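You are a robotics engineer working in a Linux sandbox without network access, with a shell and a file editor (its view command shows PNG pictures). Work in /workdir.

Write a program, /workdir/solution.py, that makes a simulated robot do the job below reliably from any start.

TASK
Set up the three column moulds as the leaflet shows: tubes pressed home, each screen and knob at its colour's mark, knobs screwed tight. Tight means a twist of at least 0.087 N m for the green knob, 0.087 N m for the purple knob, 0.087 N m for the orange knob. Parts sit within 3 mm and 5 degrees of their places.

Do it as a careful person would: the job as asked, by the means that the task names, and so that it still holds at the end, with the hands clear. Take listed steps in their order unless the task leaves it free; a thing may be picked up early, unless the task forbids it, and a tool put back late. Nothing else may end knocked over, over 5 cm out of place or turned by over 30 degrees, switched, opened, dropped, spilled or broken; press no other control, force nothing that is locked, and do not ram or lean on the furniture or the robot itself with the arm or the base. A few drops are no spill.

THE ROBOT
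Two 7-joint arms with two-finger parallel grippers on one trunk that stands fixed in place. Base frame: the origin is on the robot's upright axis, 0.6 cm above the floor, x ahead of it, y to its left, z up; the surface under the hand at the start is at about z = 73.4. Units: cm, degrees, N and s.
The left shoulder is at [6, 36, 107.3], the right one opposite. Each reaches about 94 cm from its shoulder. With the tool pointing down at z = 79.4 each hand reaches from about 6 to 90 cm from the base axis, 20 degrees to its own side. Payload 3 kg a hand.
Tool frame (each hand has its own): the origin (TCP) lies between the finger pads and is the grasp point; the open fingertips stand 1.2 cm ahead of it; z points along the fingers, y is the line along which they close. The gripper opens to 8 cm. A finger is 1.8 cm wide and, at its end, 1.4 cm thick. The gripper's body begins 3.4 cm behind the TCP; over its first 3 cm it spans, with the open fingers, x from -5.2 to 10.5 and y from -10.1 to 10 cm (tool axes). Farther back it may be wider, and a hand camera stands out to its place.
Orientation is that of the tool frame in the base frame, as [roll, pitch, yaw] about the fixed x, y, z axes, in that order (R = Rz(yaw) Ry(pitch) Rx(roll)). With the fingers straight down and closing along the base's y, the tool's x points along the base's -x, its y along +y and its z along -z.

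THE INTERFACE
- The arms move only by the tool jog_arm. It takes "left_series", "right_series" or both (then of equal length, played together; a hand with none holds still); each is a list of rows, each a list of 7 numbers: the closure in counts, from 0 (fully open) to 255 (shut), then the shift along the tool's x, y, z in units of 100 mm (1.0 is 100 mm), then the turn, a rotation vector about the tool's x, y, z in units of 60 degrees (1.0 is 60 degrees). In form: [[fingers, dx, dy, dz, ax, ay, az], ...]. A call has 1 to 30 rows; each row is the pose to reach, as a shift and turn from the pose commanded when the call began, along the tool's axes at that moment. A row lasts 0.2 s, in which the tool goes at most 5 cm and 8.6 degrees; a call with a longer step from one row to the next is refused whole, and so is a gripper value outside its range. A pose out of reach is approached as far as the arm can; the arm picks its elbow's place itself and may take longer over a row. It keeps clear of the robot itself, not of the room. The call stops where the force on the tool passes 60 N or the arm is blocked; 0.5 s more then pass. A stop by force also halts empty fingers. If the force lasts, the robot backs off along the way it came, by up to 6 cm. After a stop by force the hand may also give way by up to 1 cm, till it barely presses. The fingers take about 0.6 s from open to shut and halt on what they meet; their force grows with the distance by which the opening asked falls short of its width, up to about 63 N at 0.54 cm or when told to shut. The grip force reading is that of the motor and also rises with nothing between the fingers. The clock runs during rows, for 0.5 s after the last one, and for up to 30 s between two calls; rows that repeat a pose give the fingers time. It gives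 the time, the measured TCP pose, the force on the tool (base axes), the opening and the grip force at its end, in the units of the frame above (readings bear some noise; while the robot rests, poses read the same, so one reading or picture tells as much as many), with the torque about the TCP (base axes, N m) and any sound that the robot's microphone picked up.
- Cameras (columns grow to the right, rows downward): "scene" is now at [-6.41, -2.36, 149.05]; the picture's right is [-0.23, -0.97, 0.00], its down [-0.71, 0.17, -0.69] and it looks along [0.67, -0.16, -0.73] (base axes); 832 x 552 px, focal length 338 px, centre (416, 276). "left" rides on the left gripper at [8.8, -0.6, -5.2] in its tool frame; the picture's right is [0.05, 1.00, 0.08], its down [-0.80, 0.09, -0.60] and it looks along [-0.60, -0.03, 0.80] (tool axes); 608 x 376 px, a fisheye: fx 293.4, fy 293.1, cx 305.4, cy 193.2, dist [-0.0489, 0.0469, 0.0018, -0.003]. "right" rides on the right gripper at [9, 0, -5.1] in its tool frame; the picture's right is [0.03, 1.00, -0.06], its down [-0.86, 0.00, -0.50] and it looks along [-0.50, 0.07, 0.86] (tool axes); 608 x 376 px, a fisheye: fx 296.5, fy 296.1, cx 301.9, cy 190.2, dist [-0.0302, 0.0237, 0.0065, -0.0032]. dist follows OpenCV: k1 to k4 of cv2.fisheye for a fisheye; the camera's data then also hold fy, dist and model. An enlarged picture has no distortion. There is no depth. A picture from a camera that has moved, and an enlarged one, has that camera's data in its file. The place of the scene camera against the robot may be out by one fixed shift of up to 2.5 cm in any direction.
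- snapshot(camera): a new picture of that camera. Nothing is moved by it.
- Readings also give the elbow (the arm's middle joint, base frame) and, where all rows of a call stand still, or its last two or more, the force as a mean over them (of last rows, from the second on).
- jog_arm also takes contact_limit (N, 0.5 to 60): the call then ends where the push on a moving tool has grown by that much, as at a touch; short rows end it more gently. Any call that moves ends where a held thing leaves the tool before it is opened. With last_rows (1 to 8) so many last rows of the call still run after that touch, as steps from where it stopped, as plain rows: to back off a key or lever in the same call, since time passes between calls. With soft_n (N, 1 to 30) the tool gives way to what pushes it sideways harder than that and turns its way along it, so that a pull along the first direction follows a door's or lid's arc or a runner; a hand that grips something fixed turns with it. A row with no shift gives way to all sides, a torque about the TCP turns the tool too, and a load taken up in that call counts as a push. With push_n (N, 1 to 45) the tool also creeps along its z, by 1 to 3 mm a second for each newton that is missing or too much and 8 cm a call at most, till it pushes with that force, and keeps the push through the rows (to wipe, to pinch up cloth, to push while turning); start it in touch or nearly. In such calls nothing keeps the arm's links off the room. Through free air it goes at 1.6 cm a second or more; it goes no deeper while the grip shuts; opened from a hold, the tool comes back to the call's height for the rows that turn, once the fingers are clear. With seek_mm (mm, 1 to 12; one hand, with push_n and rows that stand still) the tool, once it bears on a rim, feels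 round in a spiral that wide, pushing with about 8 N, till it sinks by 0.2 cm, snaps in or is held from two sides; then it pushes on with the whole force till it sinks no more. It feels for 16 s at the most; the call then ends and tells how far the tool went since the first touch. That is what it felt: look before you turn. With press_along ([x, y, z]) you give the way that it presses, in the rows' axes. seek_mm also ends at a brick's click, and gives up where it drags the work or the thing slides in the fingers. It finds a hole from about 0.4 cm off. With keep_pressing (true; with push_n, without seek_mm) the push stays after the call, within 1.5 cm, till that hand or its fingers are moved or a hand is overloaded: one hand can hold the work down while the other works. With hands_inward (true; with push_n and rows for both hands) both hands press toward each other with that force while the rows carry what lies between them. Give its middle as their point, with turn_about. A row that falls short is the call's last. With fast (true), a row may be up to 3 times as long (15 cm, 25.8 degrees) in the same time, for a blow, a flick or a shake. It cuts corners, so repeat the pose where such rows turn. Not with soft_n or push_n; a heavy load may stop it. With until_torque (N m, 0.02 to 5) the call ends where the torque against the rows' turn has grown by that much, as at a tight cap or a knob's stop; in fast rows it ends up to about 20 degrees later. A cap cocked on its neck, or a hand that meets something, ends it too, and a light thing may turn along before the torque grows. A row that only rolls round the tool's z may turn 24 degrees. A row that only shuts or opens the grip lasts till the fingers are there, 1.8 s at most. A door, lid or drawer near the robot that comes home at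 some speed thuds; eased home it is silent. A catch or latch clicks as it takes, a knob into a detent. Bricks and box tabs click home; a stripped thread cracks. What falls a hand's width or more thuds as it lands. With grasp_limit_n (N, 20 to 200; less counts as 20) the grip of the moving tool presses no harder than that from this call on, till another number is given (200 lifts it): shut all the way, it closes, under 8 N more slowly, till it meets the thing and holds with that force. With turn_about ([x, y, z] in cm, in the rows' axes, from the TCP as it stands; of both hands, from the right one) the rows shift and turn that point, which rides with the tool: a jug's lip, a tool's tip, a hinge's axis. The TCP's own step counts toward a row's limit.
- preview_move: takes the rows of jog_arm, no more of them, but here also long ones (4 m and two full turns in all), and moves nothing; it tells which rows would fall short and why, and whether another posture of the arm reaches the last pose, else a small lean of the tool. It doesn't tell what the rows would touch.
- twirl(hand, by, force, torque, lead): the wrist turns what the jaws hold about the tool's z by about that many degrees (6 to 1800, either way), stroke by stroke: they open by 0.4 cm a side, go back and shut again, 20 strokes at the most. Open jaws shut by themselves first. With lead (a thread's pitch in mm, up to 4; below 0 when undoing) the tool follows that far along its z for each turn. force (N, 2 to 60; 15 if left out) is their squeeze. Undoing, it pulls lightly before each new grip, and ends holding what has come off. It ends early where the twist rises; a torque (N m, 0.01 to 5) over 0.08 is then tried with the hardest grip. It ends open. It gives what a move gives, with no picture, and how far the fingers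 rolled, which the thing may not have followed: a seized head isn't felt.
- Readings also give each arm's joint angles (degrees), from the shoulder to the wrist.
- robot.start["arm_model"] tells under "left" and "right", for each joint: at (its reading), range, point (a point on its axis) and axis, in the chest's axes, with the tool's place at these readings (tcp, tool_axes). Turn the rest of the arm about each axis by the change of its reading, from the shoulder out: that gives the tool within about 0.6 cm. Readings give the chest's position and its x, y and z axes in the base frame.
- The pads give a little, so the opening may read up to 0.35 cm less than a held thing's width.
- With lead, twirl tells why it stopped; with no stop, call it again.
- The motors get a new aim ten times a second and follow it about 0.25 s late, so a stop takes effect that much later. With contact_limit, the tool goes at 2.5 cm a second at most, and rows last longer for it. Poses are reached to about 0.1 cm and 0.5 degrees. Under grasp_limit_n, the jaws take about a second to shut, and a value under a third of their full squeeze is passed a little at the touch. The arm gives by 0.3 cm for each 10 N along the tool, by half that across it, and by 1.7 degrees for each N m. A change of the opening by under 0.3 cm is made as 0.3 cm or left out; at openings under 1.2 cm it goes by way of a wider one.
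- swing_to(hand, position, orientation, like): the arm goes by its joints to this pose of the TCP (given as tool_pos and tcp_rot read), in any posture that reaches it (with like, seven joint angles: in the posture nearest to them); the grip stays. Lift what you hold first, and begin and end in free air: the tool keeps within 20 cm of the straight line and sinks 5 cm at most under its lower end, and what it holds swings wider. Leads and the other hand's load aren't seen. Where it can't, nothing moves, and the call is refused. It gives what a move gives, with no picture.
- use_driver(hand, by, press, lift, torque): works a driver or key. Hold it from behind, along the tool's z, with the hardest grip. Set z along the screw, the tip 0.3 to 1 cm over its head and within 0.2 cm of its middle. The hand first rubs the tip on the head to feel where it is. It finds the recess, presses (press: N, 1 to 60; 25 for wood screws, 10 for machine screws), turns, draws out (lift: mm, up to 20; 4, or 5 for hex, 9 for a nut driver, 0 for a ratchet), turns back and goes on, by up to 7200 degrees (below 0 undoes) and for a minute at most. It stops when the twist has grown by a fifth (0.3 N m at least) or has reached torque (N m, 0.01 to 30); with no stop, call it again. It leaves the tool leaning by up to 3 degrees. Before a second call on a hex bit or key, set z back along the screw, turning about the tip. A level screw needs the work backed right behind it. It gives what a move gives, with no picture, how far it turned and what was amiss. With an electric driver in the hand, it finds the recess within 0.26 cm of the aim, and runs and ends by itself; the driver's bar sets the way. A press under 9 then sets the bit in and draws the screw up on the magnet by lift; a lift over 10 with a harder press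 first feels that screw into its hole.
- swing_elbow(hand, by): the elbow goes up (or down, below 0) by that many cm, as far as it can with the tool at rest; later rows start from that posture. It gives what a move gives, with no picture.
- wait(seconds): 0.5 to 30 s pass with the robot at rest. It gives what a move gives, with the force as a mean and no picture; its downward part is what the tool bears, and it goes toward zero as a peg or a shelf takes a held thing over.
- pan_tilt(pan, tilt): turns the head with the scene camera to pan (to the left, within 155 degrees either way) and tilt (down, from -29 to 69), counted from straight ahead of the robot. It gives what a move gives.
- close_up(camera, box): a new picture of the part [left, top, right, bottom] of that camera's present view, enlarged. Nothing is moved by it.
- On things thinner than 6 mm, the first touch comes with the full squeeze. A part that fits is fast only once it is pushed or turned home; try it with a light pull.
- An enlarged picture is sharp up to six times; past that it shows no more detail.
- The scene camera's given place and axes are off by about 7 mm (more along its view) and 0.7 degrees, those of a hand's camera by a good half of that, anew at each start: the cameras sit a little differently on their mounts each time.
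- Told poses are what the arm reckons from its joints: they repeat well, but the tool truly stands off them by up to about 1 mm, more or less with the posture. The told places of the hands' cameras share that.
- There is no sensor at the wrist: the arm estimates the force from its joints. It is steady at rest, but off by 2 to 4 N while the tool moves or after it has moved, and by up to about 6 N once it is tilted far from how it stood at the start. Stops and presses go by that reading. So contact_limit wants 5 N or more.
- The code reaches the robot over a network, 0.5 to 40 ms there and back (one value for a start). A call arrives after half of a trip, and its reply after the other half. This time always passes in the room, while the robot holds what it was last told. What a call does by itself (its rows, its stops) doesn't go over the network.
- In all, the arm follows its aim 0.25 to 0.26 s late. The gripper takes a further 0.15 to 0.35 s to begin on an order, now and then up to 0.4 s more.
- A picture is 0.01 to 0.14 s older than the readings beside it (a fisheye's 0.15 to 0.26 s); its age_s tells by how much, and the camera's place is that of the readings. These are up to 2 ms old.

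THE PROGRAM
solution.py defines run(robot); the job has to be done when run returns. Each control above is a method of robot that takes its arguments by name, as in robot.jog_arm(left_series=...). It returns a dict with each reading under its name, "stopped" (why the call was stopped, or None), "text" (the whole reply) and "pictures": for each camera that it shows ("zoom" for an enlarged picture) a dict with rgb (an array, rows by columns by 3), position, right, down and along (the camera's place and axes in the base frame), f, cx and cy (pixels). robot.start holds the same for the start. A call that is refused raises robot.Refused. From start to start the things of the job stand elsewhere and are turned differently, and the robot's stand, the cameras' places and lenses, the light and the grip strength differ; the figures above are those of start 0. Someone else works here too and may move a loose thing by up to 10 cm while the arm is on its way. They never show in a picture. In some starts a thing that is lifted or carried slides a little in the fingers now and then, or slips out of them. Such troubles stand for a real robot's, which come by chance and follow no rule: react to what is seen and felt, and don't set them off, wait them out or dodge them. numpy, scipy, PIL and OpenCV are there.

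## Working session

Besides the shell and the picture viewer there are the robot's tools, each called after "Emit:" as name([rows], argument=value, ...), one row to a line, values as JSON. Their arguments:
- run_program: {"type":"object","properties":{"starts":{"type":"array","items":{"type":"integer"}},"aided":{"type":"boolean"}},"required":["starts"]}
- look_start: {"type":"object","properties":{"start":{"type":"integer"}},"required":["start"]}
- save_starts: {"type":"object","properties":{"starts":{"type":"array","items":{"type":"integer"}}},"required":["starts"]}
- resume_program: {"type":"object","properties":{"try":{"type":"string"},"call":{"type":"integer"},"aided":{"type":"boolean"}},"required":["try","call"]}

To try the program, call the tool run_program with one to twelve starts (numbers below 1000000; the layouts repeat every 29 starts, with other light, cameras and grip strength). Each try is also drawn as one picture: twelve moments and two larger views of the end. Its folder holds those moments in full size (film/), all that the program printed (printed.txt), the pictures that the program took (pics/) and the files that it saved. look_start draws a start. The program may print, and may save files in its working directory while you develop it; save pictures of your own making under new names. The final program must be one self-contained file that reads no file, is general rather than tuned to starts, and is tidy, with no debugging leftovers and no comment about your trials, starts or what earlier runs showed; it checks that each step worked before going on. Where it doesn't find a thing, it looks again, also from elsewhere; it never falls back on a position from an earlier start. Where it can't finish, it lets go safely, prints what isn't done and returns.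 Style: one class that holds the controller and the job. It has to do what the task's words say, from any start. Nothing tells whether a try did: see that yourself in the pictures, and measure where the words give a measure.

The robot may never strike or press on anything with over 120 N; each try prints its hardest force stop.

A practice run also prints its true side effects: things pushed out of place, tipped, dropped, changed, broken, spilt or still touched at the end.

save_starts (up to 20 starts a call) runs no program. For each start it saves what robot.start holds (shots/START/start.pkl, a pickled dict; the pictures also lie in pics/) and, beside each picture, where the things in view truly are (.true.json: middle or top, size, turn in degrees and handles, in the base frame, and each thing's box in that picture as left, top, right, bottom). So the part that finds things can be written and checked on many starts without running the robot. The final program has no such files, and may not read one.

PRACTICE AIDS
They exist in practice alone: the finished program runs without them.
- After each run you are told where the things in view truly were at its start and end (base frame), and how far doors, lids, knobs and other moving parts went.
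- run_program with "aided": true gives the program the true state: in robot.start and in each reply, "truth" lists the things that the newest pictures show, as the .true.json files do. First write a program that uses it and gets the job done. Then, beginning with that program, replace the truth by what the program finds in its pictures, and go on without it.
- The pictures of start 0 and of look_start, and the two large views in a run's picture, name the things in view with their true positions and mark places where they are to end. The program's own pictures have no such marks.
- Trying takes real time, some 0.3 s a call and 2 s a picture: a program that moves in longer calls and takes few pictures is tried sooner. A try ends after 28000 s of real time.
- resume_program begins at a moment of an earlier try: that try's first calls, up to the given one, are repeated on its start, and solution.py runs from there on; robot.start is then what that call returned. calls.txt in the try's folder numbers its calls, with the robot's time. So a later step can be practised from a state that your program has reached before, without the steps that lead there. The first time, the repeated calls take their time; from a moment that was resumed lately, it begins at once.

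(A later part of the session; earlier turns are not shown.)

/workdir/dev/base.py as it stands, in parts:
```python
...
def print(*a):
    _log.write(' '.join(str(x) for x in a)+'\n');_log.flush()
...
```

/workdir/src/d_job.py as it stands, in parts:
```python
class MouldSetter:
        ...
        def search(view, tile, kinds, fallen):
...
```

```bash
cd /workdir && sed -n 1,330p src/d_job.py
```

```text
class MouldSetter:
    """The controller of both arms, what it knows of the table, and the job."""

    def __init__(self, robot):
        self.robot = robot
        self.state = dict(robot.start)
        self.arms = {hand: read_arm(robot.start, hand) for hand in ("right", "left")}
        self.openings = dict.fromkeys(self.arms, FULL_GAP)
        self.lenses = dict(robot.start["pictures"])
        self.mounts = {hand: np.linalg.inv(self.tool(hand)) @ told_pose(self.lenses[hand]) for hand in self.arms}
        self.corrections = dict.fromkeys(self.lenses, np.eye(4))
        self.table, self.size, self.plate = TABLE_HEIGHT, 1.0, None
        self.fixtures, self.bare = np.zeros((1, 3)), None
        self.seats, self.loose, self.doubted, self.dropped = [], [], [], set()
        self.held = None
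        self.chance = np.random.default_rng(0)

    # The job

    def run(self):
        try:
            self.find_seats()
            self.survey()
            for kind in STEPS:
                self.do_step(kind)
        except Setback as setback:
            print(f"Stopped: {setback}.")
        self.recover()
        for seat in self.seats:
            missing = [kind for kind in STEPS if kind not in seat.parts]
            if missing:
                print(f"Not done: the {seat.colour} mould lacks its {', '.join(missing)}.")
            elif not seat.tight:
                print(f"Not done: the {seat.colour} knob is not tight.")
        if self.seats and all(seat.tight for seat in self.seats):
            print("All three moulds are set up.")

    def do_step(self, kind):
        """Fits a part of this kind to every mould that is ready for it."""
        for _ in range(18):
            ready = [seat for seat in self.seats if len(seat.parts) == list(STEPS).index(kind)]
            slack = [seat for seat in self.seats if "knob" in seat.parts and not seat.tight]
            move = None
            try:
                if slack:
                    self.tighten(slack[0])
                elif ready:
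                    move = self.choose_move(kind, ready)
                    self.log_move(move)  #dev
                    self.pick(move)
                    self.place(move)
                else:
                    return
            except Setback as setback:
                print(f"Looking again: {setback}.")
                self.log('SETBACK', setback)  #dev
                self.recover()
                if move and move.seat:
                    self.check_landing(move.part, move.seat)
                self.survey()

    def pick(self, move):
        hand, part = move.hand, move.part
        width = STEPS[part.kind].width * self.size
        self.openings[hand] = self.gap_for(part.kind, picking=True)
        self.travel(hand, raised(move.pick, HOVER))
        found = self.examine(hand, part, table_spread(part.pose, 0.7))
        if not found:
            self.doubted.append(part)
            raise Setback(f"the {part.kind} is not where it was seen")
        grasp = found.pose @ np.linalg.inv(part.pose) @ move.pick
        part.pose = found.pose @ np.linalg.inv(part.pose) @ move.origin
        self.settle(hand, raised(grasp, HOVER - 1))
        if self.feel_toward(hand, grasp, 0.5) > 0.4:
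            raise Setback(f"the fingers met something on the way to the {part.kind}")
        self.settle(hand, grasp)
        self.set_fingers(hand, 0, grasp_limit_n=45)
        self.log_state(hand, 'gripped %.2f' % width)  #dev
        if abs(self.gap(hand) - width) > 0.35:
            self.dropped.add(part.kind)
            raise Setback(f"the fingers did not close on the {part.kind}")
        self.loose = [other for other in self.loose if other is not part]
        self.held = Record(hand=hand, part=part, pose=np.linalg.inv(self.tool(hand)) @ part.pose)
        self.held.pose[1, 3] = 0
        self.follow(hand, straight(self.tool(hand), raised(grasp, HOVER), 1.5))

    def place(self, move):
        hand, part, seat = move.hand, move.part, move.seat
        entry, hover = self.heights_for(part.kind, seat)
        self.travel(hand, raised(move.place, hover))
        for attempt in range(4):
            mouth, home = self.aim(move)
            self.settle(hand, raised(mouth, entry + 0.8))
            idle, deep_enough = self.force(hand), home[2, 3] + min(0.6 * entry, 0.6)
            short = self.feel_toward(hand, raised(mouth, max(entry - 2, -0.6)), 0.25)
            if short < 0.3 and entry > 1.4:
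                self.feel_toward(hand, raised(home, -0.6), 0.5)
            self.log_state(hand, 'lowered %.2f' % (self.tool(hand)[2, 3] - home[2, 3]))  #dev
            if attempt and self.tool(hand)[2, 3] > deep_enough:
                self.push(hand, np.zeros((2, 6)), 10, seek_mm=4)
                self.unload(hand, idle)
                self.log_state(hand, 'sought %.2f' % (self.tool(hand)[2, 3] - home[2, 3]))  #dev
            if self.tool(hand)[2, 3] < deep_enough or not seat:
                break
            self.follow(hand, straight(self.tool(hand), raised(mouth, hover), 1.5))
        else:
            raise Setback(f"the {part.kind} did not go into its place")
        if seat and part.kind == "tube":
            self.press_home(hand, idle)
        self.release(hand, self.gap_for(part.kind, picking=False))
        found = self.examine(hand, part, (0.15, 0.15, 0.3, 1.5, 1.5, 0) if seat else table_spread(part.pose, 0.7))
        if not found or seat and not self.sits_home(found, seat):
            self.dropped.add(part.kind)
            raise Setback(f"the {part.kind} did not stay where it was put")
        part.pose = found.pose
        if seat:
            seat.parts[part.kind] = part
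        else:
            self.loose.append(part)

    def aim(self, move):
        """Sees how the part sits in the fingers and where it goes: the tool poses in line with mouth and column."""
        hand, part, seat = move.hand, move.part, move.seat
        tool, shape = self.tool(hand), scaled_shape(part.kind, self.size)
        part.pose = tool @ self.held.pose
        entry = raised(move.goal, self.heights_for(part.kind, seat)[0] - 1)
        view = self.look(hand, np.vstack([self.points_of(part), apply(entry, circle(shape.radius + 0.7, 0))]))
        view.blockers = self.blockers(hand, part)
        found = locate(view, shape, part.pose, (0.3, 0.02, 0.5, 0.3, 4, 0.3), tool)
        self.log_fit('in hand', found, part.pose, tool)  #dev
        if found.support > 0.4:
            part.pose, self.held.pose = found.pose, np.linalg.inv(tool) @ found.pose
        places = [move.goal[:3, 3]] * 2
        if seat:
            ring = Record(kind="ring", pose=frame(seat.position))
            top = list(seat.parts.values())[-1] if seat.parts else ring
            places = [np.r_[self.mouth_of(top, view, hand), move.goal[2, 3]]] * 2
            if part.kind == "guide":
                places[1] = np.r_[self.mouth_of(seat.parts["tube"], view, hand), move.goal[2, 3]]
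        upright = frame(turn=turn_onto(part.pose[:3, 2], move.goal[:3, 2])) @ frame(-part.pose[:3, 3]) @ tool
        mouth, home = frame(places) @ upright
        if seat and part.kind == "guide":
            # The rod would reach the palm first, so the guide is let go just over the tube and slides the rest.
            tip = self.table + (STEPS["guide"].seat + STEPS["guide"].entry) * self.size
            home[2, 3] = max(home[2, 3], tip + HAND_BOXES[0][1][2] + 0.7)
        return mouth, home

    def mouth_of(self, part, view, hand):
        """Where this view shows the middle of the top of a fitted part."""
        view.blockers = self.blockers(hand, part)
        pose = frame(apply(part.pose, SHAPES[part.kind]["height"] * self.size * UP) * (1, 1, 0) + part.pose[2, 3] * UP)
        found = locate(view, scaled_shape(part.kind, self.size), pose, (0.15, 0.15, 0.01, 0, 0, 0))
        self.log_fit('mouth ' + part.kind, found, pose)  #dev
        if found.support < 0.4 or np.linalg.norm(found.pose[:3, 3] - pose[:3, 3]) > 0.4:
            return pose[:2, 3]
        return (found.pose[:2, 3] + pose[:2, 3]) / 2

    def press_home(self, hand, idle):
        """Pushes the held tube harder step by step till it snaps in or the push is beyond what any fit needs."""
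        snapped = "snap" in self.state["text"]
        self.set_fingers(hand, 0, grasp_limit_n=200)
        for _ in range(20):
            self.jog(hand, np.outer((0.5, 1), np.r_[-5 * ARM_GIVE * self.tool(hand)[2, :3], 0, 0, 0]))
            self.log_state(hand, 'press')  #dev
            if snapped or self.force(hand) - idle > 48:
                break
            snapped = "snap" in self.state["text"]
        self.unload(hand, idle)

    def sits_home(self, part, seat):
        miss = part.pose[:3, 3] - self.home_of(part.kind, seat)[:3, 3]
        return np.hypot(*miss[:2]) < 0.45 and abs(miss[2]) < 0.35 and angle_between(part.pose[:3, 2], UP) < 5

    def tighten(self, seat):
        """Runs a knob down and tightens it. Pushing down on it keeps the screen from turning along."""
        stroke = self.plan_stroke(seat)
        self.log('stroke', stroke.hand, stroke.angle, stroke.tool[:3, 2])  #dev
        self.travel(stroke.hand, raised(stroke.tool, HOVER))
        tops = [self.feel_top(stroke)]
        self.turn_knob(stroke, 360 * THREAD.travel / THREAD.pitch, 15)
        tops.append(self.feel_top(stroke))
        for _ in range(8):
            self.turn_knob(stroke, 260, 38)
            tops.append(self.feel_top(stroke))
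            self.log('tops', (np.array(tops) - self.table) / self.size)  #dev
            if tops[-2] - tops[-1] < 0.4 * THREAD.pitch:
                break
        seat.tight = tops[0] - tops[-1] > THREAD.travel / 2
        self.follow(stroke.hand, straight(self.tool(stroke.hand), raised(stroke.tool, HOVER), 1.5))
        if not seat.tight:
            del seat.parts["knob"]
            raise Setback(f"the {seat.colour} knob did not take the thread")

    def turn_knob(self, stroke, angle, push):
        hand, count = stroke.hand, int(np.ceil(angle / stroke.angle))
        axis = -stroke.tool[2, :3].round(6)
        steps = int(angle / count / (22 if axis[2] == 1 else 8)) + 1
        rows = np.outer(np.arange(1, steps + 1) / steps * angle / count, np.r_[0, 0, 0, axis])
        self.set_fingers(hand, self.gap_for("knob", picking=False))
        for _ in range(count):
            self.settle(hand, stroke.tool, 0.12)
            idle = self.force(hand)
            self.set_fingers(hand, 0, grasp_limit_n=200)
            self.log_state(hand, 'regrip')  #dev
            if self.gap(hand) < 0.8 * STEPS["knob"].width * self.size:
                raise Setback("the knob is not between the fingers")
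            self.push(hand, np.vstack([np.zeros((3, 6)), rows]), push)
            self.log_state(hand, 'turned %d' % push)  #dev
            self.unload(hand, idle)
            self.set_fingers(hand, self.gap_for("knob", picking=False))
            self.jog(hand, -rows)

    def feel_top(self, stroke):
        """The height of the knob's top, felt with the shut fingertips."""
        corners = apply(stroke.tool, grid((-0.9, 0.9), [0], [1.2]))
        tip = corners[corners[:, 2] < corners[:, 2].min() + 0.01].mean(0)
        above = frame(stroke.tool[:3, 3] + 1.8 * UP - tip) @ stroke.tool
        self.settle(stroke.hand, raised(stroke.tool, above[2, 3] - stroke.tool[2, 3]))
        self.set_fingers(stroke.hand, 0)
        self.settle(stroke.hand, above)
        idle = self.force(stroke.hand)
        self.feel_toward(stroke.hand, raised(above, -2.4), 0.25)
        self.push(stroke.hand, np.zeros((4, 6)), 10)
        height = self.tool(stroke.hand)[2, 3] + tip[2] - stroke.tool[2, 3]
        self.log_state(stroke.hand, 'top')  #dev
        self.unload(stroke.hand, idle)
        self.settle(stroke.hand, raised(stroke.tool, above[2, 3] - stroke.tool[2, 3]))
        return height

    def recover(self):
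        """Sets down what is held, opens the hands and takes them clear of the table."""
        for action in (self.set_down, self.rise, self.park):
            for hand in self.arms:
                try:
                    action(hand)
                except Setback as setback:
                    print(f"While clearing the {hand} hand: {setback}.")

    def set_down(self, hand):
        if self.held and self.held.hand == hand:
            tool, part = self.tool(hand), self.held.part
            part.pose = tool @ self.held.pose
            for spot in self.free_spots(part)[:1]:
                self.travel(hand, frame(spot + HOVER * UP - part.pose[:3, 3]) @ tool)
            self.feel_toward(hand, raised(self.tool(hand), -2 * HOVER), 0.5)

    def rise(self, hand):
        if not self.is_parked(hand):
            self.release(hand, min(self.gap(hand) + 1.3, FULL_GAP))

    def release(self, hand, gap):
        if self.held and self.held.hand == hand:
            self.held.part.pose = self.tool(hand) @ self.held.pose
            self.held = None
        self.set_fingers(hand, gap)
        self.follow(hand, straight(self.tool(hand), raised(self.tool(hand), HOVER), 1.5))

    # Planning

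    def choose_move(self, kind, seats):
        """The easiest way to fit one part; failing that, to bring it within reach or to clear the way to it.

        Parts that the growing columns are about to shut off are fetched first.
        """
        move = self.plan_fetch([part for part in self.loose if self.gets_shut_off(part, kind)])
        if move:
            return move
        parts = [part for part in self.loose if part.kind == kind and any(fits(part, seat) for seat in seats)]
        moves = [self.plan_move(part, [(self.home_of(kind, seat), seat) for seat in seats if fits(part, seat)])
                 for part in parts]
        move = min(filter(None, moves), key=lambda one: one.cost, default=None) or self.plan_fetch(parts)
        if not move:
            raise Setback(f"there is no clear way to take a {kind}" if parts else f"a {kind} is missing")
        return move

    def gets_shut_off(self, part, kind):
        columns = [apply(self.home_of(kind, seat), surface(kind, self.size)) for seat in self.seats]
        obstacles = np.vstack([self.obstacles(*self.loose)] + columns)
        return all(self.pick_stances(hand, part, part.pose, obstacles).room.max() < 0.4 for hand in self.arms)

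    def plan_fetch(self, parts):
        """A move that stands one of the parts on a free spot, or takes a neighbour out of its way, or None."""
        for part, keep_free in itertools.chain([(part, []) for part in parts], *map(self.hindrances, parts)):
            spots = self.free_spots(part, keep_free)
            move = self.plan_move(part, [(frame(spot), None) for spot in spots])
            if not move and part.pose[2, 2] < 0.9:
                on_side = fallen_poses(part.kind, self.size)[:-1:12]
                move = self.plan_move(part, [(frame(spot) @ rest, None) for spot in spots[:2] for rest in on_side])
            if move:
                return move
        return None

    def hindrances(self, part):
        """The loose parts that stand in the way of this part's best grasp, each with points that mark that way."""
        options = {hand: self.pick_stances(hand, part, part.pose, self.obstacles(*self.loose)) for hand in self.arms}
        hand = min(options, key=lambda name: options[name].cost.min())
        if np.isfinite(options[hand].cost).any():
            tools = raised(options[hand].tools.reshape(-1, 4, 4)[options[hand].cost.argmin()], np.array([0, HOVER]))
            lane = [*apply(tools[0], circle(9, -8)), *posture(self.arms[hand], tools).balls[0]]
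            for other in self.loose:
                if other is not part and room(self.arms[hand], tools, self.gap_for(part.kind, picking=True),
                                              self.points_of(other), self.table).min() <= 0:
                    yield other, lane

    def pick_stances(self, hand, part, pose, obstacles):
        return stances(self.arms[hand], pose, grasps_for(part.kind, self.size), (0, HOVER),
                       self.gap_for(part.kind, picking=True), obstacles, self.table, 60, picking=True)

    def plan_move(self, part, goals):
        """The cheapest hand, grasp and goal (pose, seat or None) for a part, or None."""
        grasps, best = grasps_for(part.kind, self.size), None
        makeshift = grasps[:, 0] != grasps[0, 0]
        origins = [part.pose]
        if part.kind == "tube" and abs(part.pose[2, 2]) < 0.9:
            origins.append(part.pose @ frame(SHAPES["tube"]["height"] * self.size * UP, (0, 180, 0)))
        for hand, origin in itertools.product(self.arms, origins):
            picks = self.pick_stances(hand, part, origin, self.obstacles(part))
            picks.cost += self.chance.random(picks.cost.shape) * min(len(self.doubted), 3) * 0.5
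            for rank, (goal, seat) in enumerate(goals):
                usable = np.flatnonzero(np.isfinite(picks.cost).any(1) & ~(makeshift & bool(seat)))
                obstacles = self.obstacles(part, *(seat.parts.values() if seat else ()))
                if not len(usable) or box_distance(raised(goal, [0.2]), part_boxes(part.kind, self.size), obstacles) < 0:
                    continue
                places = stances(self.arms[hand], goal, grasps[usable], self.rises_for(part.kind, seat),
                                 self.gap_for(part.kind, picking=False), obstacles, self.table, 26 if seat else 60)
                costs = picks.cost[usable].min(1) + 1.5 * places.cost.min(1) + 2 * makeshift[usable]
                k = costs.argmin()
                cost = costs[k] + 3 * (hand == "left") + (0 if seat else 0.5 * rank)
                if cost < (best.cost if best else np.inf):
                    best = Record(cost=cost, hand=hand, part=part, origin=origin, goal=goal, seat=seat,
```

```bash
cd /workdir && sed -n 331,660p src/d_job.py; cat src/z_dev.py; cat tools/sum.py; cat build.py
```

```text
                                  pick=picks.tools[usable[k], picks.cost[usable[k]].argmin()],
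                                  place=places.tools[k, places.cost[k].argmin()])
        return best

    def plan_stroke(self, seat):
        """The hand, first tool pose and angle of the best clear stroke round a knob."""
        pose = self.home_of("knob", seat)
        pose[:2, 3] = seat.parts["knob"].pose[:2, 3]
        grasps = grid([1.7 * self.size], [sign * lean for lean in LEANS if lean < 40 for sign in (-1, 1)])
        best = Record(cost=np.inf)
        for hand, arm in self.arms.items():
            around = stances(arm, pose, grasps, (0, HOVER), self.gap_for("knob", picking=False),
                             self.obstacles(*seat.parts.values()), self.table, 40)
            for steps in range(3, 19):
                least = np.min([np.roll(around.room, k, axis=1) for k in range(steps + 1)], axis=0)
                costs = 40 / steps + abs(grasps[:, 1:]) / 8 + 1.5 * np.clip(1.5 - least, 0, 2) ** 2 + (hand == "left")
                costs[(least <= 0) | (grasps[:, 1:] != 0) & (steps > 13)] = np.inf
                k = np.unravel_index(costs.argmin(), costs.shape)
                if costs[k] < best.cost:
                    best = Record(cost=costs[k], hand=hand, tool=around.tools[k], angle=steps * AZIMUTH_STEP)
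        if best.cost == np.inf:
            raise Setback(f"there is no room to turn the {seat.colour} knob")
        return best

    def free_spots(self, part, keep_free=()):
        """Places on the bare table that the right hand reaches easily, the roomiest first."""
        obstacles = np.vstack([self.obstacles(part), *keep_free])
        tall = np.vstack([obstacles[obstacles[:, 2] > self.table + 6.5], np.zeros(3)])
        clear, clear_above = (cKDTree(points[:, :2]).query(self.bare[:, :2])[0] for points in (obstacles, tall))
        reach = np.linalg.norm((self.bare - self.arms["right"].shoulder)[:, :2], axis=1)
        carry = np.linalg.norm((self.bare - part.pose[:3, 3])[:, :2], axis=1)
        merit = 20 + np.minimum(clear, 8) + np.minimum(clear_above, 14) / 2 - abs(reach - 62) / 6 - carry / 12
        merit[(clear < SHAPES[part.kind]["radius"] + 1.5) | (reach > 75) | (carry < 5) & (part.pose[2, 2] > 0.9)] = 0
        return [pose[:3, 3] for pose in peaks(merit, frame(self.bare), 6, 7)]

    def home_of(self, kind, seat):
        return frame(seat.position + STEPS[kind].seat * self.size * UP)

    def heights_for(self, kind, seat):
        """How far over its goal a part first meets the column, and from how far over it the hand looks."""
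        entry = STEPS[kind].entry * self.size if seat else 0
        return entry, entry + (4.5 if kind == "guide" or not seat else 3.0)

    def rises_for(self, kind, seat):
        return (0, HOVER, self.heights_for(kind, seat)[1])

    def gap_for(self, kind, picking):
        return min(STEPS[kind].width * self.size + (2.2 if picking else 1.3), FULL_GAP)

    def parts(self):
        return self.loose + [part for seat in self.seats for part in seat.parts.values()]

    def points_of(self, part):
        return apply(part.pose, surface(part.kind, self.size))

    def obstacles(self, *ignored):
        return np.vstack([self.fixtures] + [self.points_of(part) for part in self.parts()
                                            if not any(part is other for other in ignored)])

    # Seeing

    def find_seats(self):
        """Finds the base plate, calibrates the cameras on its rings and reads the colour marks."""
        for hand in self.arms:
            self.park(hand)
        self.call("pan_tilt", pan=-12, tilt=42)
        self.call("wait", seconds=0.5)
        self.lenses["scene"] = self.call("snapshot", camera="scene")["pictures"]["scene"]
        for middle in grid((78, 62, 94), (-16, 4, -36), [self.table]):
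            view = self.look("scene", middle + grid((-15, 15), (-28, 28), (0, 3)))
            plate = find_plate(view, middle, (14, 26), 1.0)
            if plate is not None:
                break
        else:
            raise Setback("the base plate was not found")
        seen = [("scene", view, ring_poses(*plate, 1.0))]
        eye = view.pose[:3, 3]
        size = (eye[2] - self.table) / (eye[2] - plate[2])
        guess = np.r_[eye + (plate[:3] - eye) * size, plate[3], size]
        for hand, viewpoints in VIEWPOINTS.items():
            for offset, azimuth, lean in viewpoints:
                self.follow(hand, sweep(self.arms[hand], self.tool(hand), pointing(guess[:3] + offset, azimuth, lean)))
                view = self.look(hand, guess[:3] + grid((-7, 7), (-17, 17), [2]))
                plate = find_plate(view, guess[:3], (8, 18), size)
                if plate is not None:
                    seen.append((hand, view, ring_poses(*plate, size)))
            self.park(hand)
        if len(seen) < 4:
            raise Setback("the hands' cameras did not find the base plate")
        plate, corrections = calibrate(seen, guess)
        self.corrections.update(corrections)
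        self.table, self.size = plate[2], plate[4]
        self.log_calibration(seen, plate)  #dev
        rings = ring_poses(*plate)
        self.plate = rings[1]
        view = self.look("scene", apply(rings, grid((PLATE.front, PLATE.back), (-4, 4), [PLATE.top])).reshape(-1, 3))
        label = grid(PLATE.label + span(0.6, 0.2), span(2.3, 0.2), [PLATE.top])
        tones = [tone_at(view, points) for points in apply(rings, label)]
        colours = max(itertools.permutations(HUES), key=lambda order: sum(map(hue_match, tones, order)))
        self.log('colours', colours, [round(hue_match(t, c), 2) for t, c in zip(tones, colours)])  #dev
        self.seats = [Record(position=ring[:3, 3], colour=colour, parts={}, tight=False)
                      for ring, colour in zip(rings, colours)]

    def survey(self):
        """Finds all parts that are not fitted yet: from the head, then from the hands while some are missing."""
        wanted = Counter((kind, seat.colour if kind in COLOURED else None)
                         for seat in self.seats for kind in STEPS if kind not in seat.parts)
        tiles = grid(*(np.linspace(*limits, 2 * count + 1)[1::2] for limits, count in ((WORK_AREA.x, 2), (WORK_AREA.y, 4))))
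        half = (tiles[-1] - tiles[0]) / (2, 6) + 0.5
        tiles = np.c_[tiles, np.full(len(tiles), self.table)]
        extent = grid((-half[0] - 1, half[0] + 1), (-half[1] - 2, half[1] + 2), (0, 12))
        sightings = []

        def search(view, tile, kinds, fallen):
            step = 0.45 if fallen else 0.3
            spots = self.resting_points(tile + grid(span(half[0], step), span(half[1], step), [0]))
            for kind in kinds:
                view.blockers = self.blockers("scene", *self.loose)
                rests = fallen_poses(kind, self.size) if fallen else [np.eye(4)]
                sightings.extend(find_parts(view, kind, self.size, spots, rests, step))
            self.loose = self.sort_out(sightings, wanted)
            return {kind for kind, _ in wanted - Counter((part.kind, part.colour) for part in self.loose)}

        views = [self.look("scene", tile + extent) for tile in tiles]
        missing = set()
        for view, tile in zip(views, tiles):
            missing = search(view, tile, {kind for kind, _ in wanted}, fallen=False)
        suspects = missing | self.dropped & {kind for kind, _ in wanted}
        for view, tile in zip(views, tiles):
            missing = search(view, tile, suspects, fallen=True)
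        if self.bare is None:
            self.map_fixtures()
        for tile in tiles:
            if not missing:
                break
            hand = "left" if tile[1] > 10 else "right"
            outward = (tile - self.arms[hand].shoulder) * (1, 1, 0)
            place = tile - unit(outward) * max(10, np.linalg.norm(outward) - 70) + 30 * UP
            try:
                self.travel(hand, pointing(place, np.degrees(np.arctan2(outward[1], outward[0])), 0))
            except Setback:
                continue
            view = self.look(hand, tile + extent)
            search(view, tile, missing, fallen=False)
            missing = search(view, tile, missing, fallen=True)
        self.log_survey(missing)  #dev

    def resting_points(self, spots):
        """The spots, lifted onto the plate where they lie within it."""
        x, y, _ = apply(np.linalg.inv(self.plate), spots).T
        return spots + np.outer((x > PLATE.front) & (x < PLATE.back) & (abs(y) < PLATE.side), PLATE.top * self.size * UP)

    def sort_out(self, sightings, wanted):
        """The best sightings that do not overlap each other or a fitted part, as many of each sort as are wanted."""
        def axis(part):
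            return apply(part.pose, np.outer(np.linspace(0, SHAPES[part.kind]["height"] * self.size, 9), UP))

        def trust(sighting):
            return sighting.support - 0.1 * sum(part.kind == sighting.kind and abs(axis(part) - axis(sighting)).max() < 1
                                                for part in self.doubted)

        distinct = [part for seat in self.seats for part in seat.parts.values()]
        fitted = len(distinct)
        for sighting in sorted(sightings, key=lambda one: (0.4 - trust(one)) * one.length ** 0.7):
            if all(cKDTree(axis(other)).query(axis(sighting))[0].min()
                   > max(STEPS[sighting.kind].width, STEPS[other.kind].width, 2) / 2 for other in distinct):
                distinct.append(sighting)
        ranked = sorted(distinct[fitted:], key=trust, reverse=True)
        return [part for sort, count in wanted.items()
                for part in [one for one in ranked if (one.kind, one.colour) == sort][:count]]

    def map_fixtures(self):
        """Notes the plate, the leaflet and whatever else stands on the table, and where the table is bare."""
        plate = apply(self.plate, grid(np.linspace(PLATE.front, PLATE.back, 8), np.linspace(-PLATE.side, PLATE.side, 21),
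                                       [PLATE.top]))
        view = self.look("scene", grid((WORK_AREA.x[0], 170), (WORK_AREA.y[0] - 5, WORK_AREA.y[1] + 10), [self.table]))
        known = [self.points_of(part) for part in self.parts()] + [np.vstack([plate + UP, plate - PLATE.top * UP])]
        self.bare, walls = map_table(view, self.table, known)
        self.fixtures = np.vstack([plate, walls[in_work_area(walls, 8)]])

    def check_landing(self, part, seat):
        """Counts a part that was lost over its seat as fitted if it has dropped right into its place."""
        if part.kind not in seat.parts and part.kind != "tube" and not any(part is other for other in self.loose):
            part.pose = self.home_of(part.kind, seat)
            found = self.examine("scene", part, (0.1, 0.1, 0.2, 1, 1, 0))
            if found and self.sits_home(found, seat):
                seat.parts[part.kind] = part

    def examine(self, camera, part, spread):
        """A close look at a part: its sighting near where it is thought to be, or None."""
        shape = scaled_shape(part.kind, self.size)
        view = self.look(camera, (self.points_of(part)[:, None] + circle(2 * spread[0] + 0.5, 0, 4)).reshape(-1, 3))
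        view.blockers = self.blockers(camera, part)
        found = locate(view, shape, part.pose, spread)
        found.kind = part.kind
        self.log_fit('examine ' + part.kind, found, part.pose)  #dev
        return found if is_convincing(found) else None

    def blockers(self, camera, *ignored):
        """What may hide a part from a camera: the other parts and that hand's fingers."""
        parts = self.parts() + ([self.held.part] if self.held else [])
        blockers = [(part.pose, scaled_shape(part.kind, self.size).solids) for part in parts
                    if not any(part is other for other in ignored)]
        if camera in self.arms:
            for side in (-1, 1):
                finger = self.tool(camera) @ frame((0, side * (self.gap(camera) / 2 + 0.9), 0))
                blockers.append((finger, [(-1, 1.25, -3.4, 1.25)]))
        return blockers

    def look(self, camera, points):
        """An enlarged picture that takes in the points."""
        lens = self.lenses[camera]
        pose = told_pose(lens)
        if camera in self.arms:
            self.call("wait", seconds=0.5)
            pose = self.tool(camera) @ self.mounts[camera]
        box = picture_box(lens, pose @ self.corrections[camera], points)
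        return make_view(self.call("close_up", camera=camera, box=box)["pictures"]["zoom"], self.corrections[camera])

    # Moving

    def call(self, control, **arguments):
        try:
            reply = getattr(self.robot, control)(**arguments)
        except self.robot.Refused as refusal:
            raise Setback(f"{control} was refused ({refusal})") from refusal
        self.state.update(reply)
        self.log_call(control, reply)  #dev
        return reply

    def tool(self, hand):
        turn = Rotation.from_euler("xyz", self.state[f"{hand}_tcp_rot"], degrees=True)
        return frame(self.state[f"{hand}_tool_pos"], turn.as_rotvec(degrees=True))

    def gap(self, hand):
        return self.state[f"{hand}_finger_gap"]

    def force(self, hand):
        return self.state[f"{hand}_ft_force"][2]

    def jog(self, hand, rows, **options):
        """Runs rows of shifts and turns; gives the reason if they were stopped."""
        closure = round(255 * (1 - float(self.openings[hand]) / FULL_GAP))
        series = [[closure, *row] for row in (rows / np.repeat((10, 60), 3)).tolist()]
        stopped = self.call("jog_arm", **{f"{hand}_series": series}, **options)["stopped"]
        if self.held and self.held.hand == hand:
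            kind = self.held.part.kind
            if "left the tool" in (stopped or "") or self.gap(hand) < 0.35 * STEPS[kind].width:
                self.held = None
                self.dropped.add(kind)
                raise Setback(f"the {kind} slipped out of the fingers")
        return stopped

    def jog_through(self, hand, poses, **options):
        for some in np.array_split(poses, (len(poses) + 23) // 24):
            steps = np.linalg.inv(self.tool(hand)) @ some
            stopped = self.jog(hand, np.c_[steps[:, :3, 3], turn_of(steps)], **options)
            if stopped:
                return stopped
        return None

    def follow(self, hand, poses):
        stopped = self.jog_through(hand, poses)
        if stopped:
            raise Setback(f"the {hand} arm stopped, as {stopped}")

    def settle(self, hand, goal, within=0.05):
        """Goes straight to a pose nearby, and corrects what is left over."""
        for _ in range(2):
            miss = np.linalg.inv(self.tool(hand)) @ goal
            if max(np.linalg.norm(miss[:3, 3]), np.linalg.norm(turn_of(miss)[:2]) / 6) > within:
                self.follow(hand, np.vstack([straight(self.tool(hand), goal, 1.2), [goal]]))

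    def feel_toward(self, hand, goal, step):
        """Goes down to a pose till it meets something; gives the height that is left."""
        self.jog_through(hand, straight(self.tool(hand), goal, step), contact_limit=8)
        return self.tool(hand)[2, 3] - goal[2, 3]

    def push(self, hand, rows, force, **options):
        self.jog(hand, rows, push_n=force, press_along=(-self.tool(hand)[2, :3]).tolist(), **options)

    def unload(self, hand, idle):
        """Takes back what the arm has given under a downward push."""
        back = max(self.force(hand) - idle, 0) * ARM_GIVE * self.tool(hand)[2, :3]
        self.jog(hand, np.outer((1, 1), np.r_[back, 0, 0, 0]))

    def set_fingers(self, hand, gap, **options):
        self.openings[hand] = gap
        self.jog(hand, np.zeros((1, 6)), **options)

    def travel(self, hand, goal):
        """Takes a hand to a pose along a clear way, with the other hand out of the way."""
        self.park(next(other for other in self.arms if other != hand))
        self.follow(hand, self.way_to(hand, goal))

    def way_to(self, hand, goal):
        holding = self.held and self.held.hand == hand
        load = (part_boxes(self.held.part.kind, self.size), self.held.pose) if holding else None
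        path = route(self.arms[hand], self.tool(hand), goal, max(self.gap(hand), self.openings[hand]),
                     self.obstacles(), self.table, load)
        if path is None:
            raise Setback(f"there is no clear way for the {hand} hand")
        return path

    def is_parked(self, hand):
        return np.linalg.norm(self.tool(hand)[:3, 3] - PARKING[hand][0]) < 3

    def park(self, hand):
        if not self.is_parked(hand):
            self.follow(hand, self.way_to(hand, pointing(*PARKING[hand], 0)))
#DEVMETHODS


def run(robot):
    MouldSetter(robot).run()

    ncall = 0
    logfile = None

    def log(self, *a):
        if self.logfile is None:
            self.logfile = open('log.txt', 'w')
            np.set_printoptions(precision=2, suppress=True, linewidth=200)
        self.logfile.write('[%d %.0f] ' % (self.ncall, self.state['t']) + ' '.join(str(x) for x in a) + '\n')
        self.logfile.flush()

    def log_call(self, control, reply):
        self.ncall += 1
        for l in reply['text'].split('\n'):
            if control in ('jog_arm', 'wait') and not l.startswith(('left_', 'right_', 'chest', 'head', 't:', 'right joints', 'left joints')) and 'as much as was asked' not in l and l.strip():
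                self.log('   >', l[:260])

    def log_state(self, h, tag):
        st = self.state
        self.log('  ', tag, st[h + '_tool_pos'], 'F', st[h + '_ft_force'], 'M', st[h + '_wrist_torque'], 'gap', st[h + '_finger_gap'], 'q', [round(x) for x in st[h + '_joint angles']])

    def log_fit(self, tag, found, pose, pivot=None):
        R = np.eye(3) if pivot is None else pivot[:3, :3]
        near = min(self.seats, key=lambda s: np.linalg.norm(s.position[:2] - pose[:2, 3]))
        d = found.pose[:3, 3] - near.position
        self.log('  ', tag, 'sup %.2f vis %.2f' % (found.support, found.visible), 'd', (found.pose[:3, 3] - pose[:3, 3]) @ R,
                 'turn', turn_onto(pose[:3, 2], found.pose[:3, 2]) @ R, *(('seat', d / (1, 1, self.size)) if np.hypot(*d[:2]) < 2 and pivot is None else ()))

    def dump(self):
        import pickle
        keep = {k: v for k, v in self.__dict__.items() if k not in ('robot', 'logfile', 'state', 'lenses')}
        keep['lenses'] = {c: {k: (np.shape(v) if k == 'rgb' else v) for k, v in p.items()} for c, p in self.lenses.items()}
        keep['state'] = {k: v for k, v in self.state.items() if k != 'pictures'}
        pickle.dump(keep, open('state_%04d.pkl' % self.ncall, 'wb'))

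    def log_move(self, m):
        def t(T):
            return '%s tilt %.0f roll %.0f' % (T[:3, 3], angle_between(T[:3, 2], -UP), posture(self.arms[m.hand], T[None]).roll[0] + 45 * self.arms[m.hand].side)
        self.dump()
        self.log('MOVE', m.part.kind, m.part.colour, m.hand, '->', m.seat.colour if m.seat else 'table', 'cost %.1f' % m.cost, t(m.pick), '=>', t(m.place))

    def log_calibration(self, seen, plate):
        self.log('CAL', len(seen), plate[:4], 'size %.4f' % plate[4], {c: np.r_[T[:3, 3], turn_of(T)] for c, T in self.corrections.items()})

    def log_survey(self, missing):
        self.log('SURVEY missing', missing, '; '.join('%s %s %s %.2f%s' % (p.colour or '', p.kind, p.pose[:2, 3].round(1), p.support, '' if p.pose[2, 2] > 0.9 else ' FALLEN %s' % p.pose[:3, 2]) for p in self.loose))
import sys,glob,re
for f in sorted(glob.glob(f'/workdir/runs/{sys.argv[1]}_start*/log.txt'),key=lambda f:int(re.search(r'start(\d+)',f)[1])):
    L=open(f).read().split('\n');name=f.split('/')[-2];pr=open(f.replace('log.txt','printed.txt')).read().strip().split('\n')
    mv=' '.join(re.sub(r'.*MOVE (\w)\w+ \w+ (\w)\w+ -> (\w).*?tilt (\d+).*tilt (\d+).*',lambda m:m[1]+('L' if m[2]=='l' else '')+m[5]+('*' if m[3]=='t' else ''),l) for l in L if 'MOVE' in l)
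    print('==',name,L[-2].split(']')[0]+']',mv,'|',pr[-1][:60])
    for k,l in enumerate(L):
        l=re.sub(' +',' ',l);bad=('SETBACK' in l or 'sought' in l or ('>' in l and 'MOVE' not in l and 'snap' not in l))
        if 'SURVEY' in l and('set()' not in l or 'FALLEN' in l): print('  ',l.split(']')[0]+']',re.search('missing (set\(\)|{.*?})',l)[0],[p for p in l.split(';') if 'FALLEN' in p][:3] if 'FALLEN' in l else '');continue
        m=re.search(r'(in hand|mouth \w+|examine \w+) sup (\S+) vis (\S+) d \[(.*?)\] turn \[(.*?)\]',l)
        if m:
            d=[abs(float(x)) for x in m[4].split()];t=[abs(float(x)) for x in m[5].split()]
            bad=float(m[2])<0.6 or (m[1]=='in hand' and (max(d)>0.3 or max(t)>1.5)) or (m[1][0]=='m' and max(d)>0.2) or max(d[:2])>0.6
        m=re.search(r'lowered (\S+)',l)
        if m and float(m[1])>0.3: bad=True
        if bad: print('  ',re.sub(r' M \[.*?\]','',l)[:170])
import sys
dev='final' not in sys.argv
s=''.join(open(f'/workdir/src/{n}.py').read() for n in ('a_head','b_vision','c_plan','d_job'))
if dev: s=s.replace('#DEVMETHODS\n',open('/workdir/src/z_dev.py').read())
else: s=''.join(l for l in s.splitlines(True) if not l.rstrip().endswith(('#dev','#DEVMETHODS')))
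open('/workdir/solution.py','w').write(s);compile(s,'solution.py','exec');print(len(s.splitlines()),'lines')
import dis,builtins,re,types
g={};code=compile(s,'solution.py','exec');exec(code,g)
def walk(c):
    for i in dis.get_instructions(c):
        if i.opname=='LOAD_GLOBAL' and i.argval not in g and not hasattr(builtins,i.argval): print('UNDEFINED',i.argval,c.co_name)
    for k in c.co_consts:
        if isinstance(k,types.CodeType): walk(k)
walk(code)
init=s[s.index('def __init__'):s.index('def run(self')]
for a in sorted(set(re.findall(r'self\.(\w+)',s))):
    if not hasattr(g['MouldSetter'],a) and 'self.'+a not in init: print('NO ATTR',a)
for n in re.findall(r'def (\w+)',s)+re.findall(r'^([A-Z_]+) =',s,re.M):
    if len(re.findall(r'\b'+n+r'\b',s))<2 and n!='__init__': print('UNUSED',n)
if not dev:
    for k,l in enumerate(s.splitlines()):
        if len(l)>120: print('LONG',k+1,len(l))
```

```bash
cd /workdir && python3 - <<'E'
s=open('tools/sum.py').read()
s=s.replace("    for k,l in enumerate(L):\n","    n=0;cap=int(sys.argv[2]) if len(sys.argv)>2 else 8\n    for k,l in enumerate(L):\n        if 'stops so far' in l or n>=cap: continue\n")
s=s.replace("        if bad: print(","        if bad: n+=1;print(")
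s=s.replace("if 'FALLEN' in l else '');continue","if 'FALLEN' in l else '');n+=1;continue")
s=s.replace("    L=open(f)","    if len(sys.argv)>3 and re.search(r'start(\\d+)',f)[1] not in sys.argv[3:]: continue\n    L=open(f)")
open('tools/sum.py','w').write(s)
s=open('src/z_dev.py').read()
s=s.replace("and 'as much as was asked' not in l","and 'as much as was asked' not in l and 'stops so far' not in l")
open('src/z_dev.py','w').write(s)
E
python3 tools/sum.py 015 8 0 8 10 13 14 17 19
```

```text
== 015_start0 [731 1195] c0 c0 tL0* cL18* c0 s0* g35* t0 t0 t0 s0 s0 s6 g0 g0 g0 k0 k0 k0 | All three moulds are set up.
   [254 403] lowered 0.38 [78.5, -17.15, 85.9] F [0.3, -0.5, 2.6] gap 4.98 q [25, 52, -15, 71, 14, 60, -36]
== 015_start8 [939 1556] c25* c0 c6 cL18 t0 t18 tL0* t0 s12 s18 s45* s6 g0 g6 gL18 k0 k6 k12 | All three moulds are set up.
== 015_start10 [833 1347] g45* c0 c0 c12 t0 t6 tL25 s0 s6 s12 g0 g0 gL25 k0 k6 k12 | All three moulds are set up.
   [321 501] mouth screen sup 0.65 vis 0.50 d [-0.14 -0.29 -0. ] turn [-0. 0. 0.] seat [ 0.08 -0.31 1.95]
   [573 934] mouth guide sup 0.87 vis 0.24 d [0.19 0.22 0. ] turn [ 0. -0. 0.] seat [ 0.18 0. 12.5 ]
== 015_start13 [709 1105] c0 c0 c35* c0 t0 t6 tL35* t0 s0 s0 s35* s0 g0 g0 g0 k0 k0 k0 k0 | All three moulds are set up.
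   [286 420] in hand sup 0.80 vis 0.80 d [ 0.02 0.04 -0.16] turn [-0.01 2.1 -0.02]
   [583 904] examine knob sup 0.23 vis 1.00 d [-1.36 1.04 0. ] turn [0. 0. 0.]
   [583 904] SETBACK the knob is not where it was seen
== 015_start14 [893 1416] c0 c0 c12 c12 t0 t25 tL35* t0 s0 s12 s35* s6 g0 g18 gL6* g0 k0 k6 k12 | All three moulds are set up.
   [84 126] examine cup sup 0.08 vis 1.00 d [-0.03 0.18 -0. ] turn [-0. -0. -0.]
   [84 126] SETBACK the cup is not where it was seen
   [335 499] in hand sup 0.89 vis 0.92 d [ 0.14 -0.03 0.35] turn [ 0.04 1.43 -0.01]
== 015_start17 [779 1289] cL25* c0 c0 c6 t0 t18 tL35* t0 s0 s0 s12 g0 g0 g6 k0 k0 k6 | All three moulds are set up.
   [257 377] in hand sup 0.72 vis 0.80 d [ 0.02 -0.07 0.02] turn [0.11 2.04 0.01]
   [286 424] SETBACK the screen did not stay where it was put
   [507 784] in hand sup 0.53 vis 0.66 d [-0.05 -0.02 0.01] turn [-0.01 -0.2 -0. ]
   [779 1289] > right hand out of reach, approached as far as the arm can: row 1 (row 1: joint 4 at its end (1 is at the shoulder); short by 1.3 cm and 2.0 degrees)
== 015_start19 [815 1299] c0 c12 cL18* c0 t0 t18 tL0* t0 s0 s12 s18 g0 g0 g6 g12 k0 k0 k6 | All three moulds are set up.
   [347 516] examine guide sup 0.15 vis 1.00 d [0.02 0.08 0. ] turn [ 0. 0. -0.]
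   [347 516] SETBACK the guide is not where it was seen/workdir/tools/sum.py:11: SyntaxWarning: invalid escape sequence '\('
  if 'SURVEY' in l and('set()' not in l or 'FALLEN' in l): print('  ',l.split(']')[0]+']',re.search('missing (set\(\)|{.*?})',l)[0],[p for p in l.split(';') if 'FALLEN' in p][:3] if 'FALLEN' in l else '');n+=1;continue
```

```bash
cd /workdir && grep -v "stops so far" runs/015_start1/log.txt | awk -F'[][ ]' '$2>=170 && $2<=320' | sed 's/  */ /g; s/ M \[[^]]*\]//' | cut -c1-190
```

```text
[172 264] examine tube sup 0.76 vis 0.85 d [-0.09 0.03 -0.04] turn [0.42 0.61 0. ] seat [-0.03 0.02 2.09]
[172 264] MOVE screen purple right -> purple cost 1.4 [ 74.97 -53.04 87.6 ] tilt 6 roll -16 => [ 82.26 -14.7 89.57] tilt 6 roll -16
[177 278] examine screen sup 0.87 vis 1.00 d [0.05 0.08 0.01] turn [-0. 0. 0.]
[182 285] gripped 0.56 [75.01, -52.96, 87.61] F [-0.7, 1.9, 0.7] gap 0.52 q [6, 41, -23, 93, 24, 45, -29]
[186 292] in hand sup 0.84 vis 0.81 d [-0.04 -0.05 0.13] turn [ 0.14 -0.07 -0.01]
[186 292] mouth tube sup 0.67 vis 0.73 d [-0.04 0.08 -0. ] turn [ 0. -0. 0.] seat [0.15 0.02 2.13]
[190 302] lowered -0.13 [82.41, -14.82, 89.58] F [0.1, 0.6, 0.8] gap 0.52 q [25, 55, -16, 62, 16, 58, -23]
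[194 305] examine screen sup 0.87 vis 0.32 d [-0.18 0.06 0.32] turn [-1.48 3.9 -0.03] seat [ 0.1 -0.12 2.3 ]
[194 305] MOVE screen green right -> green cost 4.1 [ 79.54 -43.83 87.59] tilt 12 roll -18 => [81.85 -5.37 89.57] tilt 12 roll 17
[197 310] examine screen sup 0.83 vis 1.00 d [ 0.08 0.11 -0.01] turn [-0. 0. 0.]
[203 317] gripped 0.56 [79.57, -43.78, 87.57] F [-1.4, 1.5, -0.5] gap 0.52 q [9, 43, -19, 90, 24, 39, -30]
[207 324] in hand sup 0.80 vis 0.81 d [-0.03 -0.01 0.07] turn [ 0.06 0.06 -0.01]
[207 324] mouth tube sup 0.77 vis 0.70 d [-0.06 0.02 -0. ] turn [ 0. -0. 0.] seat [ 0.01 -0.03 2.09]
[211 334] lowered -0.11 [81.79, -5.36, 89.51] F [-2.0, 1.6, 5.4] gap 0.52 q [34, 58, -19, 60, 16, 53, 9]
[215 338] examine screen sup 0.81 vis 0.34 d [ 0.04 -0.03 -0.04] turn [-0.13 0.45 0. ] seat [0.13 0.03 1.94]
[215 338] MOVE screen orange right -> table cost 9.2 [ 94.83 -41.91 87.59] tilt 35 roll -23 => [ 68.03 -48.98 87.61] tilt 35 roll -100
[218 343] examine screen sup 0.82 vis 0.74 d [ 0.13 0.13 -0. ] turn [0. 0. 0.]
[223 349] gripped 0.56 [94.97, -41.83, 87.62] F [1.1, 0.1, 0.5] gap 0.5 q [-1, 71, -7, 46, 27, 31, -32]
[227 354] in hand sup 0.79 vis 0.82 d [-0.03 -0.04 0.12] turn [ 0.06 -0.67 -0.04]
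[230 359] lowered -0.09 [67.78, -49.22, 87.64] F [2.0, -1.3, 0.2] gap 0.5 q [-32, 28, 17, 116, 49, 32, -107]
[234 362] examine screen sup 0.83 vis 0.70 d [-0.16 0.01 -0.01] turn [-0. -0. -0.]
[234 362] MOVE screen orange right -> orange cost 1.5 [ 67.89 -49. 87.51] tilt 6 roll -17 => [ 82.67 -24.03 89.57] tilt 6 roll -32
[237 367] examine screen sup 0.81 vis 1.00 d [-0.02 -0.2 0.01] turn [-0. 0. 0.]
[243 374] gripped 0.56 [67.88, -49.21, 87.5] F [1.0, 2.1, -0.8] gap 0.52 q [-6, 27, -6, 114, 8, 34, -21]
[247 380] in hand sup 0.79 vis 0.81 d [-0.07 -0.03 0.13] turn [ 0.05 -0.52 -0.01]
[247 380] mouth tube sup 0.73 vis 0.73 d [0.02 0.03 0. ] turn [0. 0. 0.] seat [0.05 0.05 2.16]
[251 390] lowered -0.19 [82.79, -24.03, 89.48] F [0.2, -0.8, 6.6] gap 0.52 q [6, 51, 4, 69, 0, 56, -30]
[255 394] examine screen sup 0.78 vis 0.35 d [-0.02 0.03 0.07] turn [ 0.08 0.34 -0. ] seat [ 0.12 -0.03 1.97]
[255 394] MOVE guide None right -> orange cost 0.2 [ 74.38 -39.28 75.27] tilt 0 roll -15 => [ 82.67 -24.03 87.14] tilt 0 roll -30
[258 399] examine guide sup 0.96 vis 1.00 d [0.1 0.06 0. ] turn [-0. 0. 0.]
[264 407] gripped 5.44 [74.49, -39.24, 75.24] F [2.4, 0.4, 0.0] gap 5.33 q [0, 50, -2, 92, 3, 38, -17]
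[268 413] in hand sup 0.91 vis 0.90 d [ 0.02 -0.04 -0.01] turn [-0.02 0.19 -0. ]
[268 413] mouth screen sup 0.88 vis 0.35 d [-0.04 -0.04 -0. ] turn [0. 0. 0.] seat [ 0.11 -0.06 1.97]
[268 413] mouth tube sup 0.81 vis 0.43 d [-0.07 -0.12 -0. ] turn [ 0. -0. 0.] seat [-0.04 -0.1 2.16]
[272 421] lowered -0.61 [82.69, -24.03, 87.8] F [1.0, 1.4, 0.9] gap 5.33 q [7, 56, 4, 61, -4, 63, -29]
[276 424] examine guide sup 0.94 vis 0.94 d [-0.04 -0.04 -0.68] turn [-0.44 0.5 -0. ] seat [-0.02 -0.08 12.72]
[276 424] MOVE guide None right -> purple cost 1.6 [ 67.38 -26.68 75.28] tilt 6 roll -35 => [ 82.26 -14.7 87.14] tilt 6 roll -31
[279 429] examine guide sup 0.95 vis 1.00 d [0.07 0.09 0. ] turn [-0. 0. 0.]
[284 436] gripped 5.44 [67.48, -26.61, 75.3] F [0.5, -0.2, 0.8] gap 5.28 q [4, 41, 4, 112, 1, 22, -32]
[288 442] in hand sup 0.87 vis 0.90 d [-0.01 -0.02 0.04] turn [-0.24 0.56 0.02]
[288 442] mouth screen sup 0.58 vis 0.38 d [-0.3 0.11 0. ] turn [0. 0. 0.] seat [0.76 0.46 2.3 ]
[288 442] mouth tube sup 0.77 vis 0.41 d [-0.05 0.06 0. ] turn [-0. -0. 0.] seat [ 0.14 -0. 2.13]
[291 447] lowered 3.47 [83.22, -14.28, 91.88] F [1.1, 1.0, -1.0] gap 5.28 q [12, 56, 6, 56, -3, 62, -30]
[294 450] in hand sup 0.87 vis 0.90 d [-0.02 0.01 0.02] turn [ 0.12 -0.22 -0.01]
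[294 450] mouth screen sup 0.64 vis 0.40 d [-0.37 0.08 -0. ] turn [0. 0. 0.] seat [0.68 0.43 2.3 ]
[294 450] mouth tube sup 0.77 vis 0.45 d [-0.12 0.01 -0. ] turn [-0. -0. 0.] seat [ 0.07 -0.04 2.13]
[297 455] lowered 3.44 [83.13, -14.31, 91.85] F [1.5, -1.0, 0.6] gap 5.28 q [11, 56, 7, 57, -3, 62, -30]
[298 472] > the right tool went since the first touch: [-0.05, -0.1, 0.01]
[299 473] sought 3.49 [83.15, -14.42, 91.9] F [1.7, 1.8, 1.1] gap 5.28 q [11, 56, 7, 57, -3, 62, -30]
[302 476] in hand sup 0.86 vis 0.90 d [ 0.01 0.03 -0.11] turn [ 0.03 0.14 -0. ]
[302 476] mouth screen sup 0.60 vis 0.40 d [-0.35 0.14 -0. ] turn [0. 0. 0.] seat [0.71 0.5 2.3 ]
[302 476] mouth tube sup 0.79 vis 0.44 d [-0.13 0.04 -0. ] turn [-0. -0. 0.] seat [ 0.07 -0.02 2.13]
[304 480] lowered 3.47 [83.18, -14.28, 91.88] F [1.6, 0.6, -0.3] gap 5.28 q [11, 56, 7, 57, -3, 62, -30]
[305 498] > the right tool went since the first touch: [-0.06, -0.03, 0.0]
[306 499] sought 3.48 [83.11, -14.28, 91.89] F [3.4, -0.4, 3.6] gap 5.28 q [11, 55, 7, 57, -3, 62, -30]
[309 501] in hand sup 0.89 vis 0.90 d [ 0.03 -0.03 0.02] turn [ 0.05 0.24 -0.01]
[309 501] mouth screen sup 0.59 vis 0.41 d [-0.25 0.22 0. ] turn [-0. 0. 0.] seat [0.8 0.58 2.3 ]
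[309 501] mouth tube sup 0.76 vis 0.43 d [-0.13 0. -0. ] turn [-0. -0. 0.] seat [ 0.07 -0.06 2.13]
[312 506] lowered 3.48 [83.22, -14.2, 91.89] F [0.5, 1.7, 0.1] gap 5.28 q [11, 56, 7, 56, -3, 62, -30]
[313 524] > the right tool went since the first touch: [-0.03, -0.08, 0.01]
[314 524] sought 3.48 [83.12, -14.36, 91.89] F [2.4, 1.1, 0.5] gap 5.28 q [11, 55, 7, 58, -3, 61, -30]
[315 526] SETBACK the guide did not go into its place
```

```bash
cd /workdir && ls runs/015_start1/pics | grep png | tr '\n' ' ' | cut -c1-1500; cat tools/mont.py
```

```text
000_left.png 000_right.png 000_scene.png 006_scene.png 007_zoom.png 011_zoom.png 015_zoom.png 019_zoom.png 022_zoom.png 026_zoom.png 030_zoom.png 036_zoom.png 039_zoom.png 042_zoom.png 043_zoom.png 044_zoom.png 045_zoom.png 046_zoom.png 047_zoom.png 048_zoom.png 049_zoom.png 050_zoom.png 051_zoom.png 057_zoom.png 069_zoom.png 077_zoom.png 083_zoom.png 095_zoom.png 102_zoom.png 108_zoom.png 118_zoom.png 125_zoom.png 130_zoom.png 140_zoom.png 151_zoom.png 154_zoom.png 166_zoom.png 178_zoom.png 185_zoom.png 193_zoom.png 205_zoom.png 211_zoom.png 220_zoom.png 229_zoom.png 233_zoom.png 243_zoom.png 252_zoom.png 256_zoom.png 265_zoom.png 273_zoom.png 276_zoom.png 286_zoom.png 295_zoom.png 298_zoom.png 309_zoom.png 317_zoom.png 321_zoom.png 330_zoom.png 336_zoom.png 346_zoom.png 354_zoom.png 368_zoom.png 369_zoom.png 370_zoom.png 371_zoom.png 372_zoom.png 373_zoom.png 374_zoom.png 375_zoom.png 376_zoom.png 380_zoom.png 390_zoom.png 397_zoom.png 406_zoom.png 416_zoom.png 421_zoom.png 422_zoom.png 423_zoom.png 424_zoom.png 425_zoom.png 426_zoom.png 427_zoom.png 428_zoom.png 429_zoom.png 433_zoom.png 438_zoom.png 446_zoom.png 453_zoom.png 460_zoom.png 470_zoom.png 478_zoom.png 486_zoom.png 490_zoom.png 491_zoom.png 492_zoom.png 493_zoom.png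 494_zoom.png 495_zoom.png 496_zoom.png 497_zoom.png 498_zoom.png 501_zoom.png 504_zoom.png 508_zoom.png 512_zoom.png 516_zoom.png 519_zoom.png 523_zoom.png 528_zoom.png 529_zoom.png 530_zoom.png 531_zoom.png 532_zoom.png 533_zoom.png 534_zoom.png 53
import sys
from PIL import Image
# usage: mont.py out cols scale files...
out=sys.argv[1]; cols=int(sys.argv[2]); sc=float(sys.argv[3]); fs=sys.argv[4:]
ims=[Image.open(f).convert('RGB') for f in fs]
ims=[i.resize((int(i.width*sc),int(i.height*sc)),Image.LANCZOS) for i in ims]
w=max(i.width for i in ims); h=max(i.height for i in ims)
W=Image.new('RGB',(w*cols,h*((len(ims)+cols-1)//cols)))
for k,i in enumerate(ims): W.paste(i,((k%cols)*w,(k//cols)*h))
W.save(out)
```

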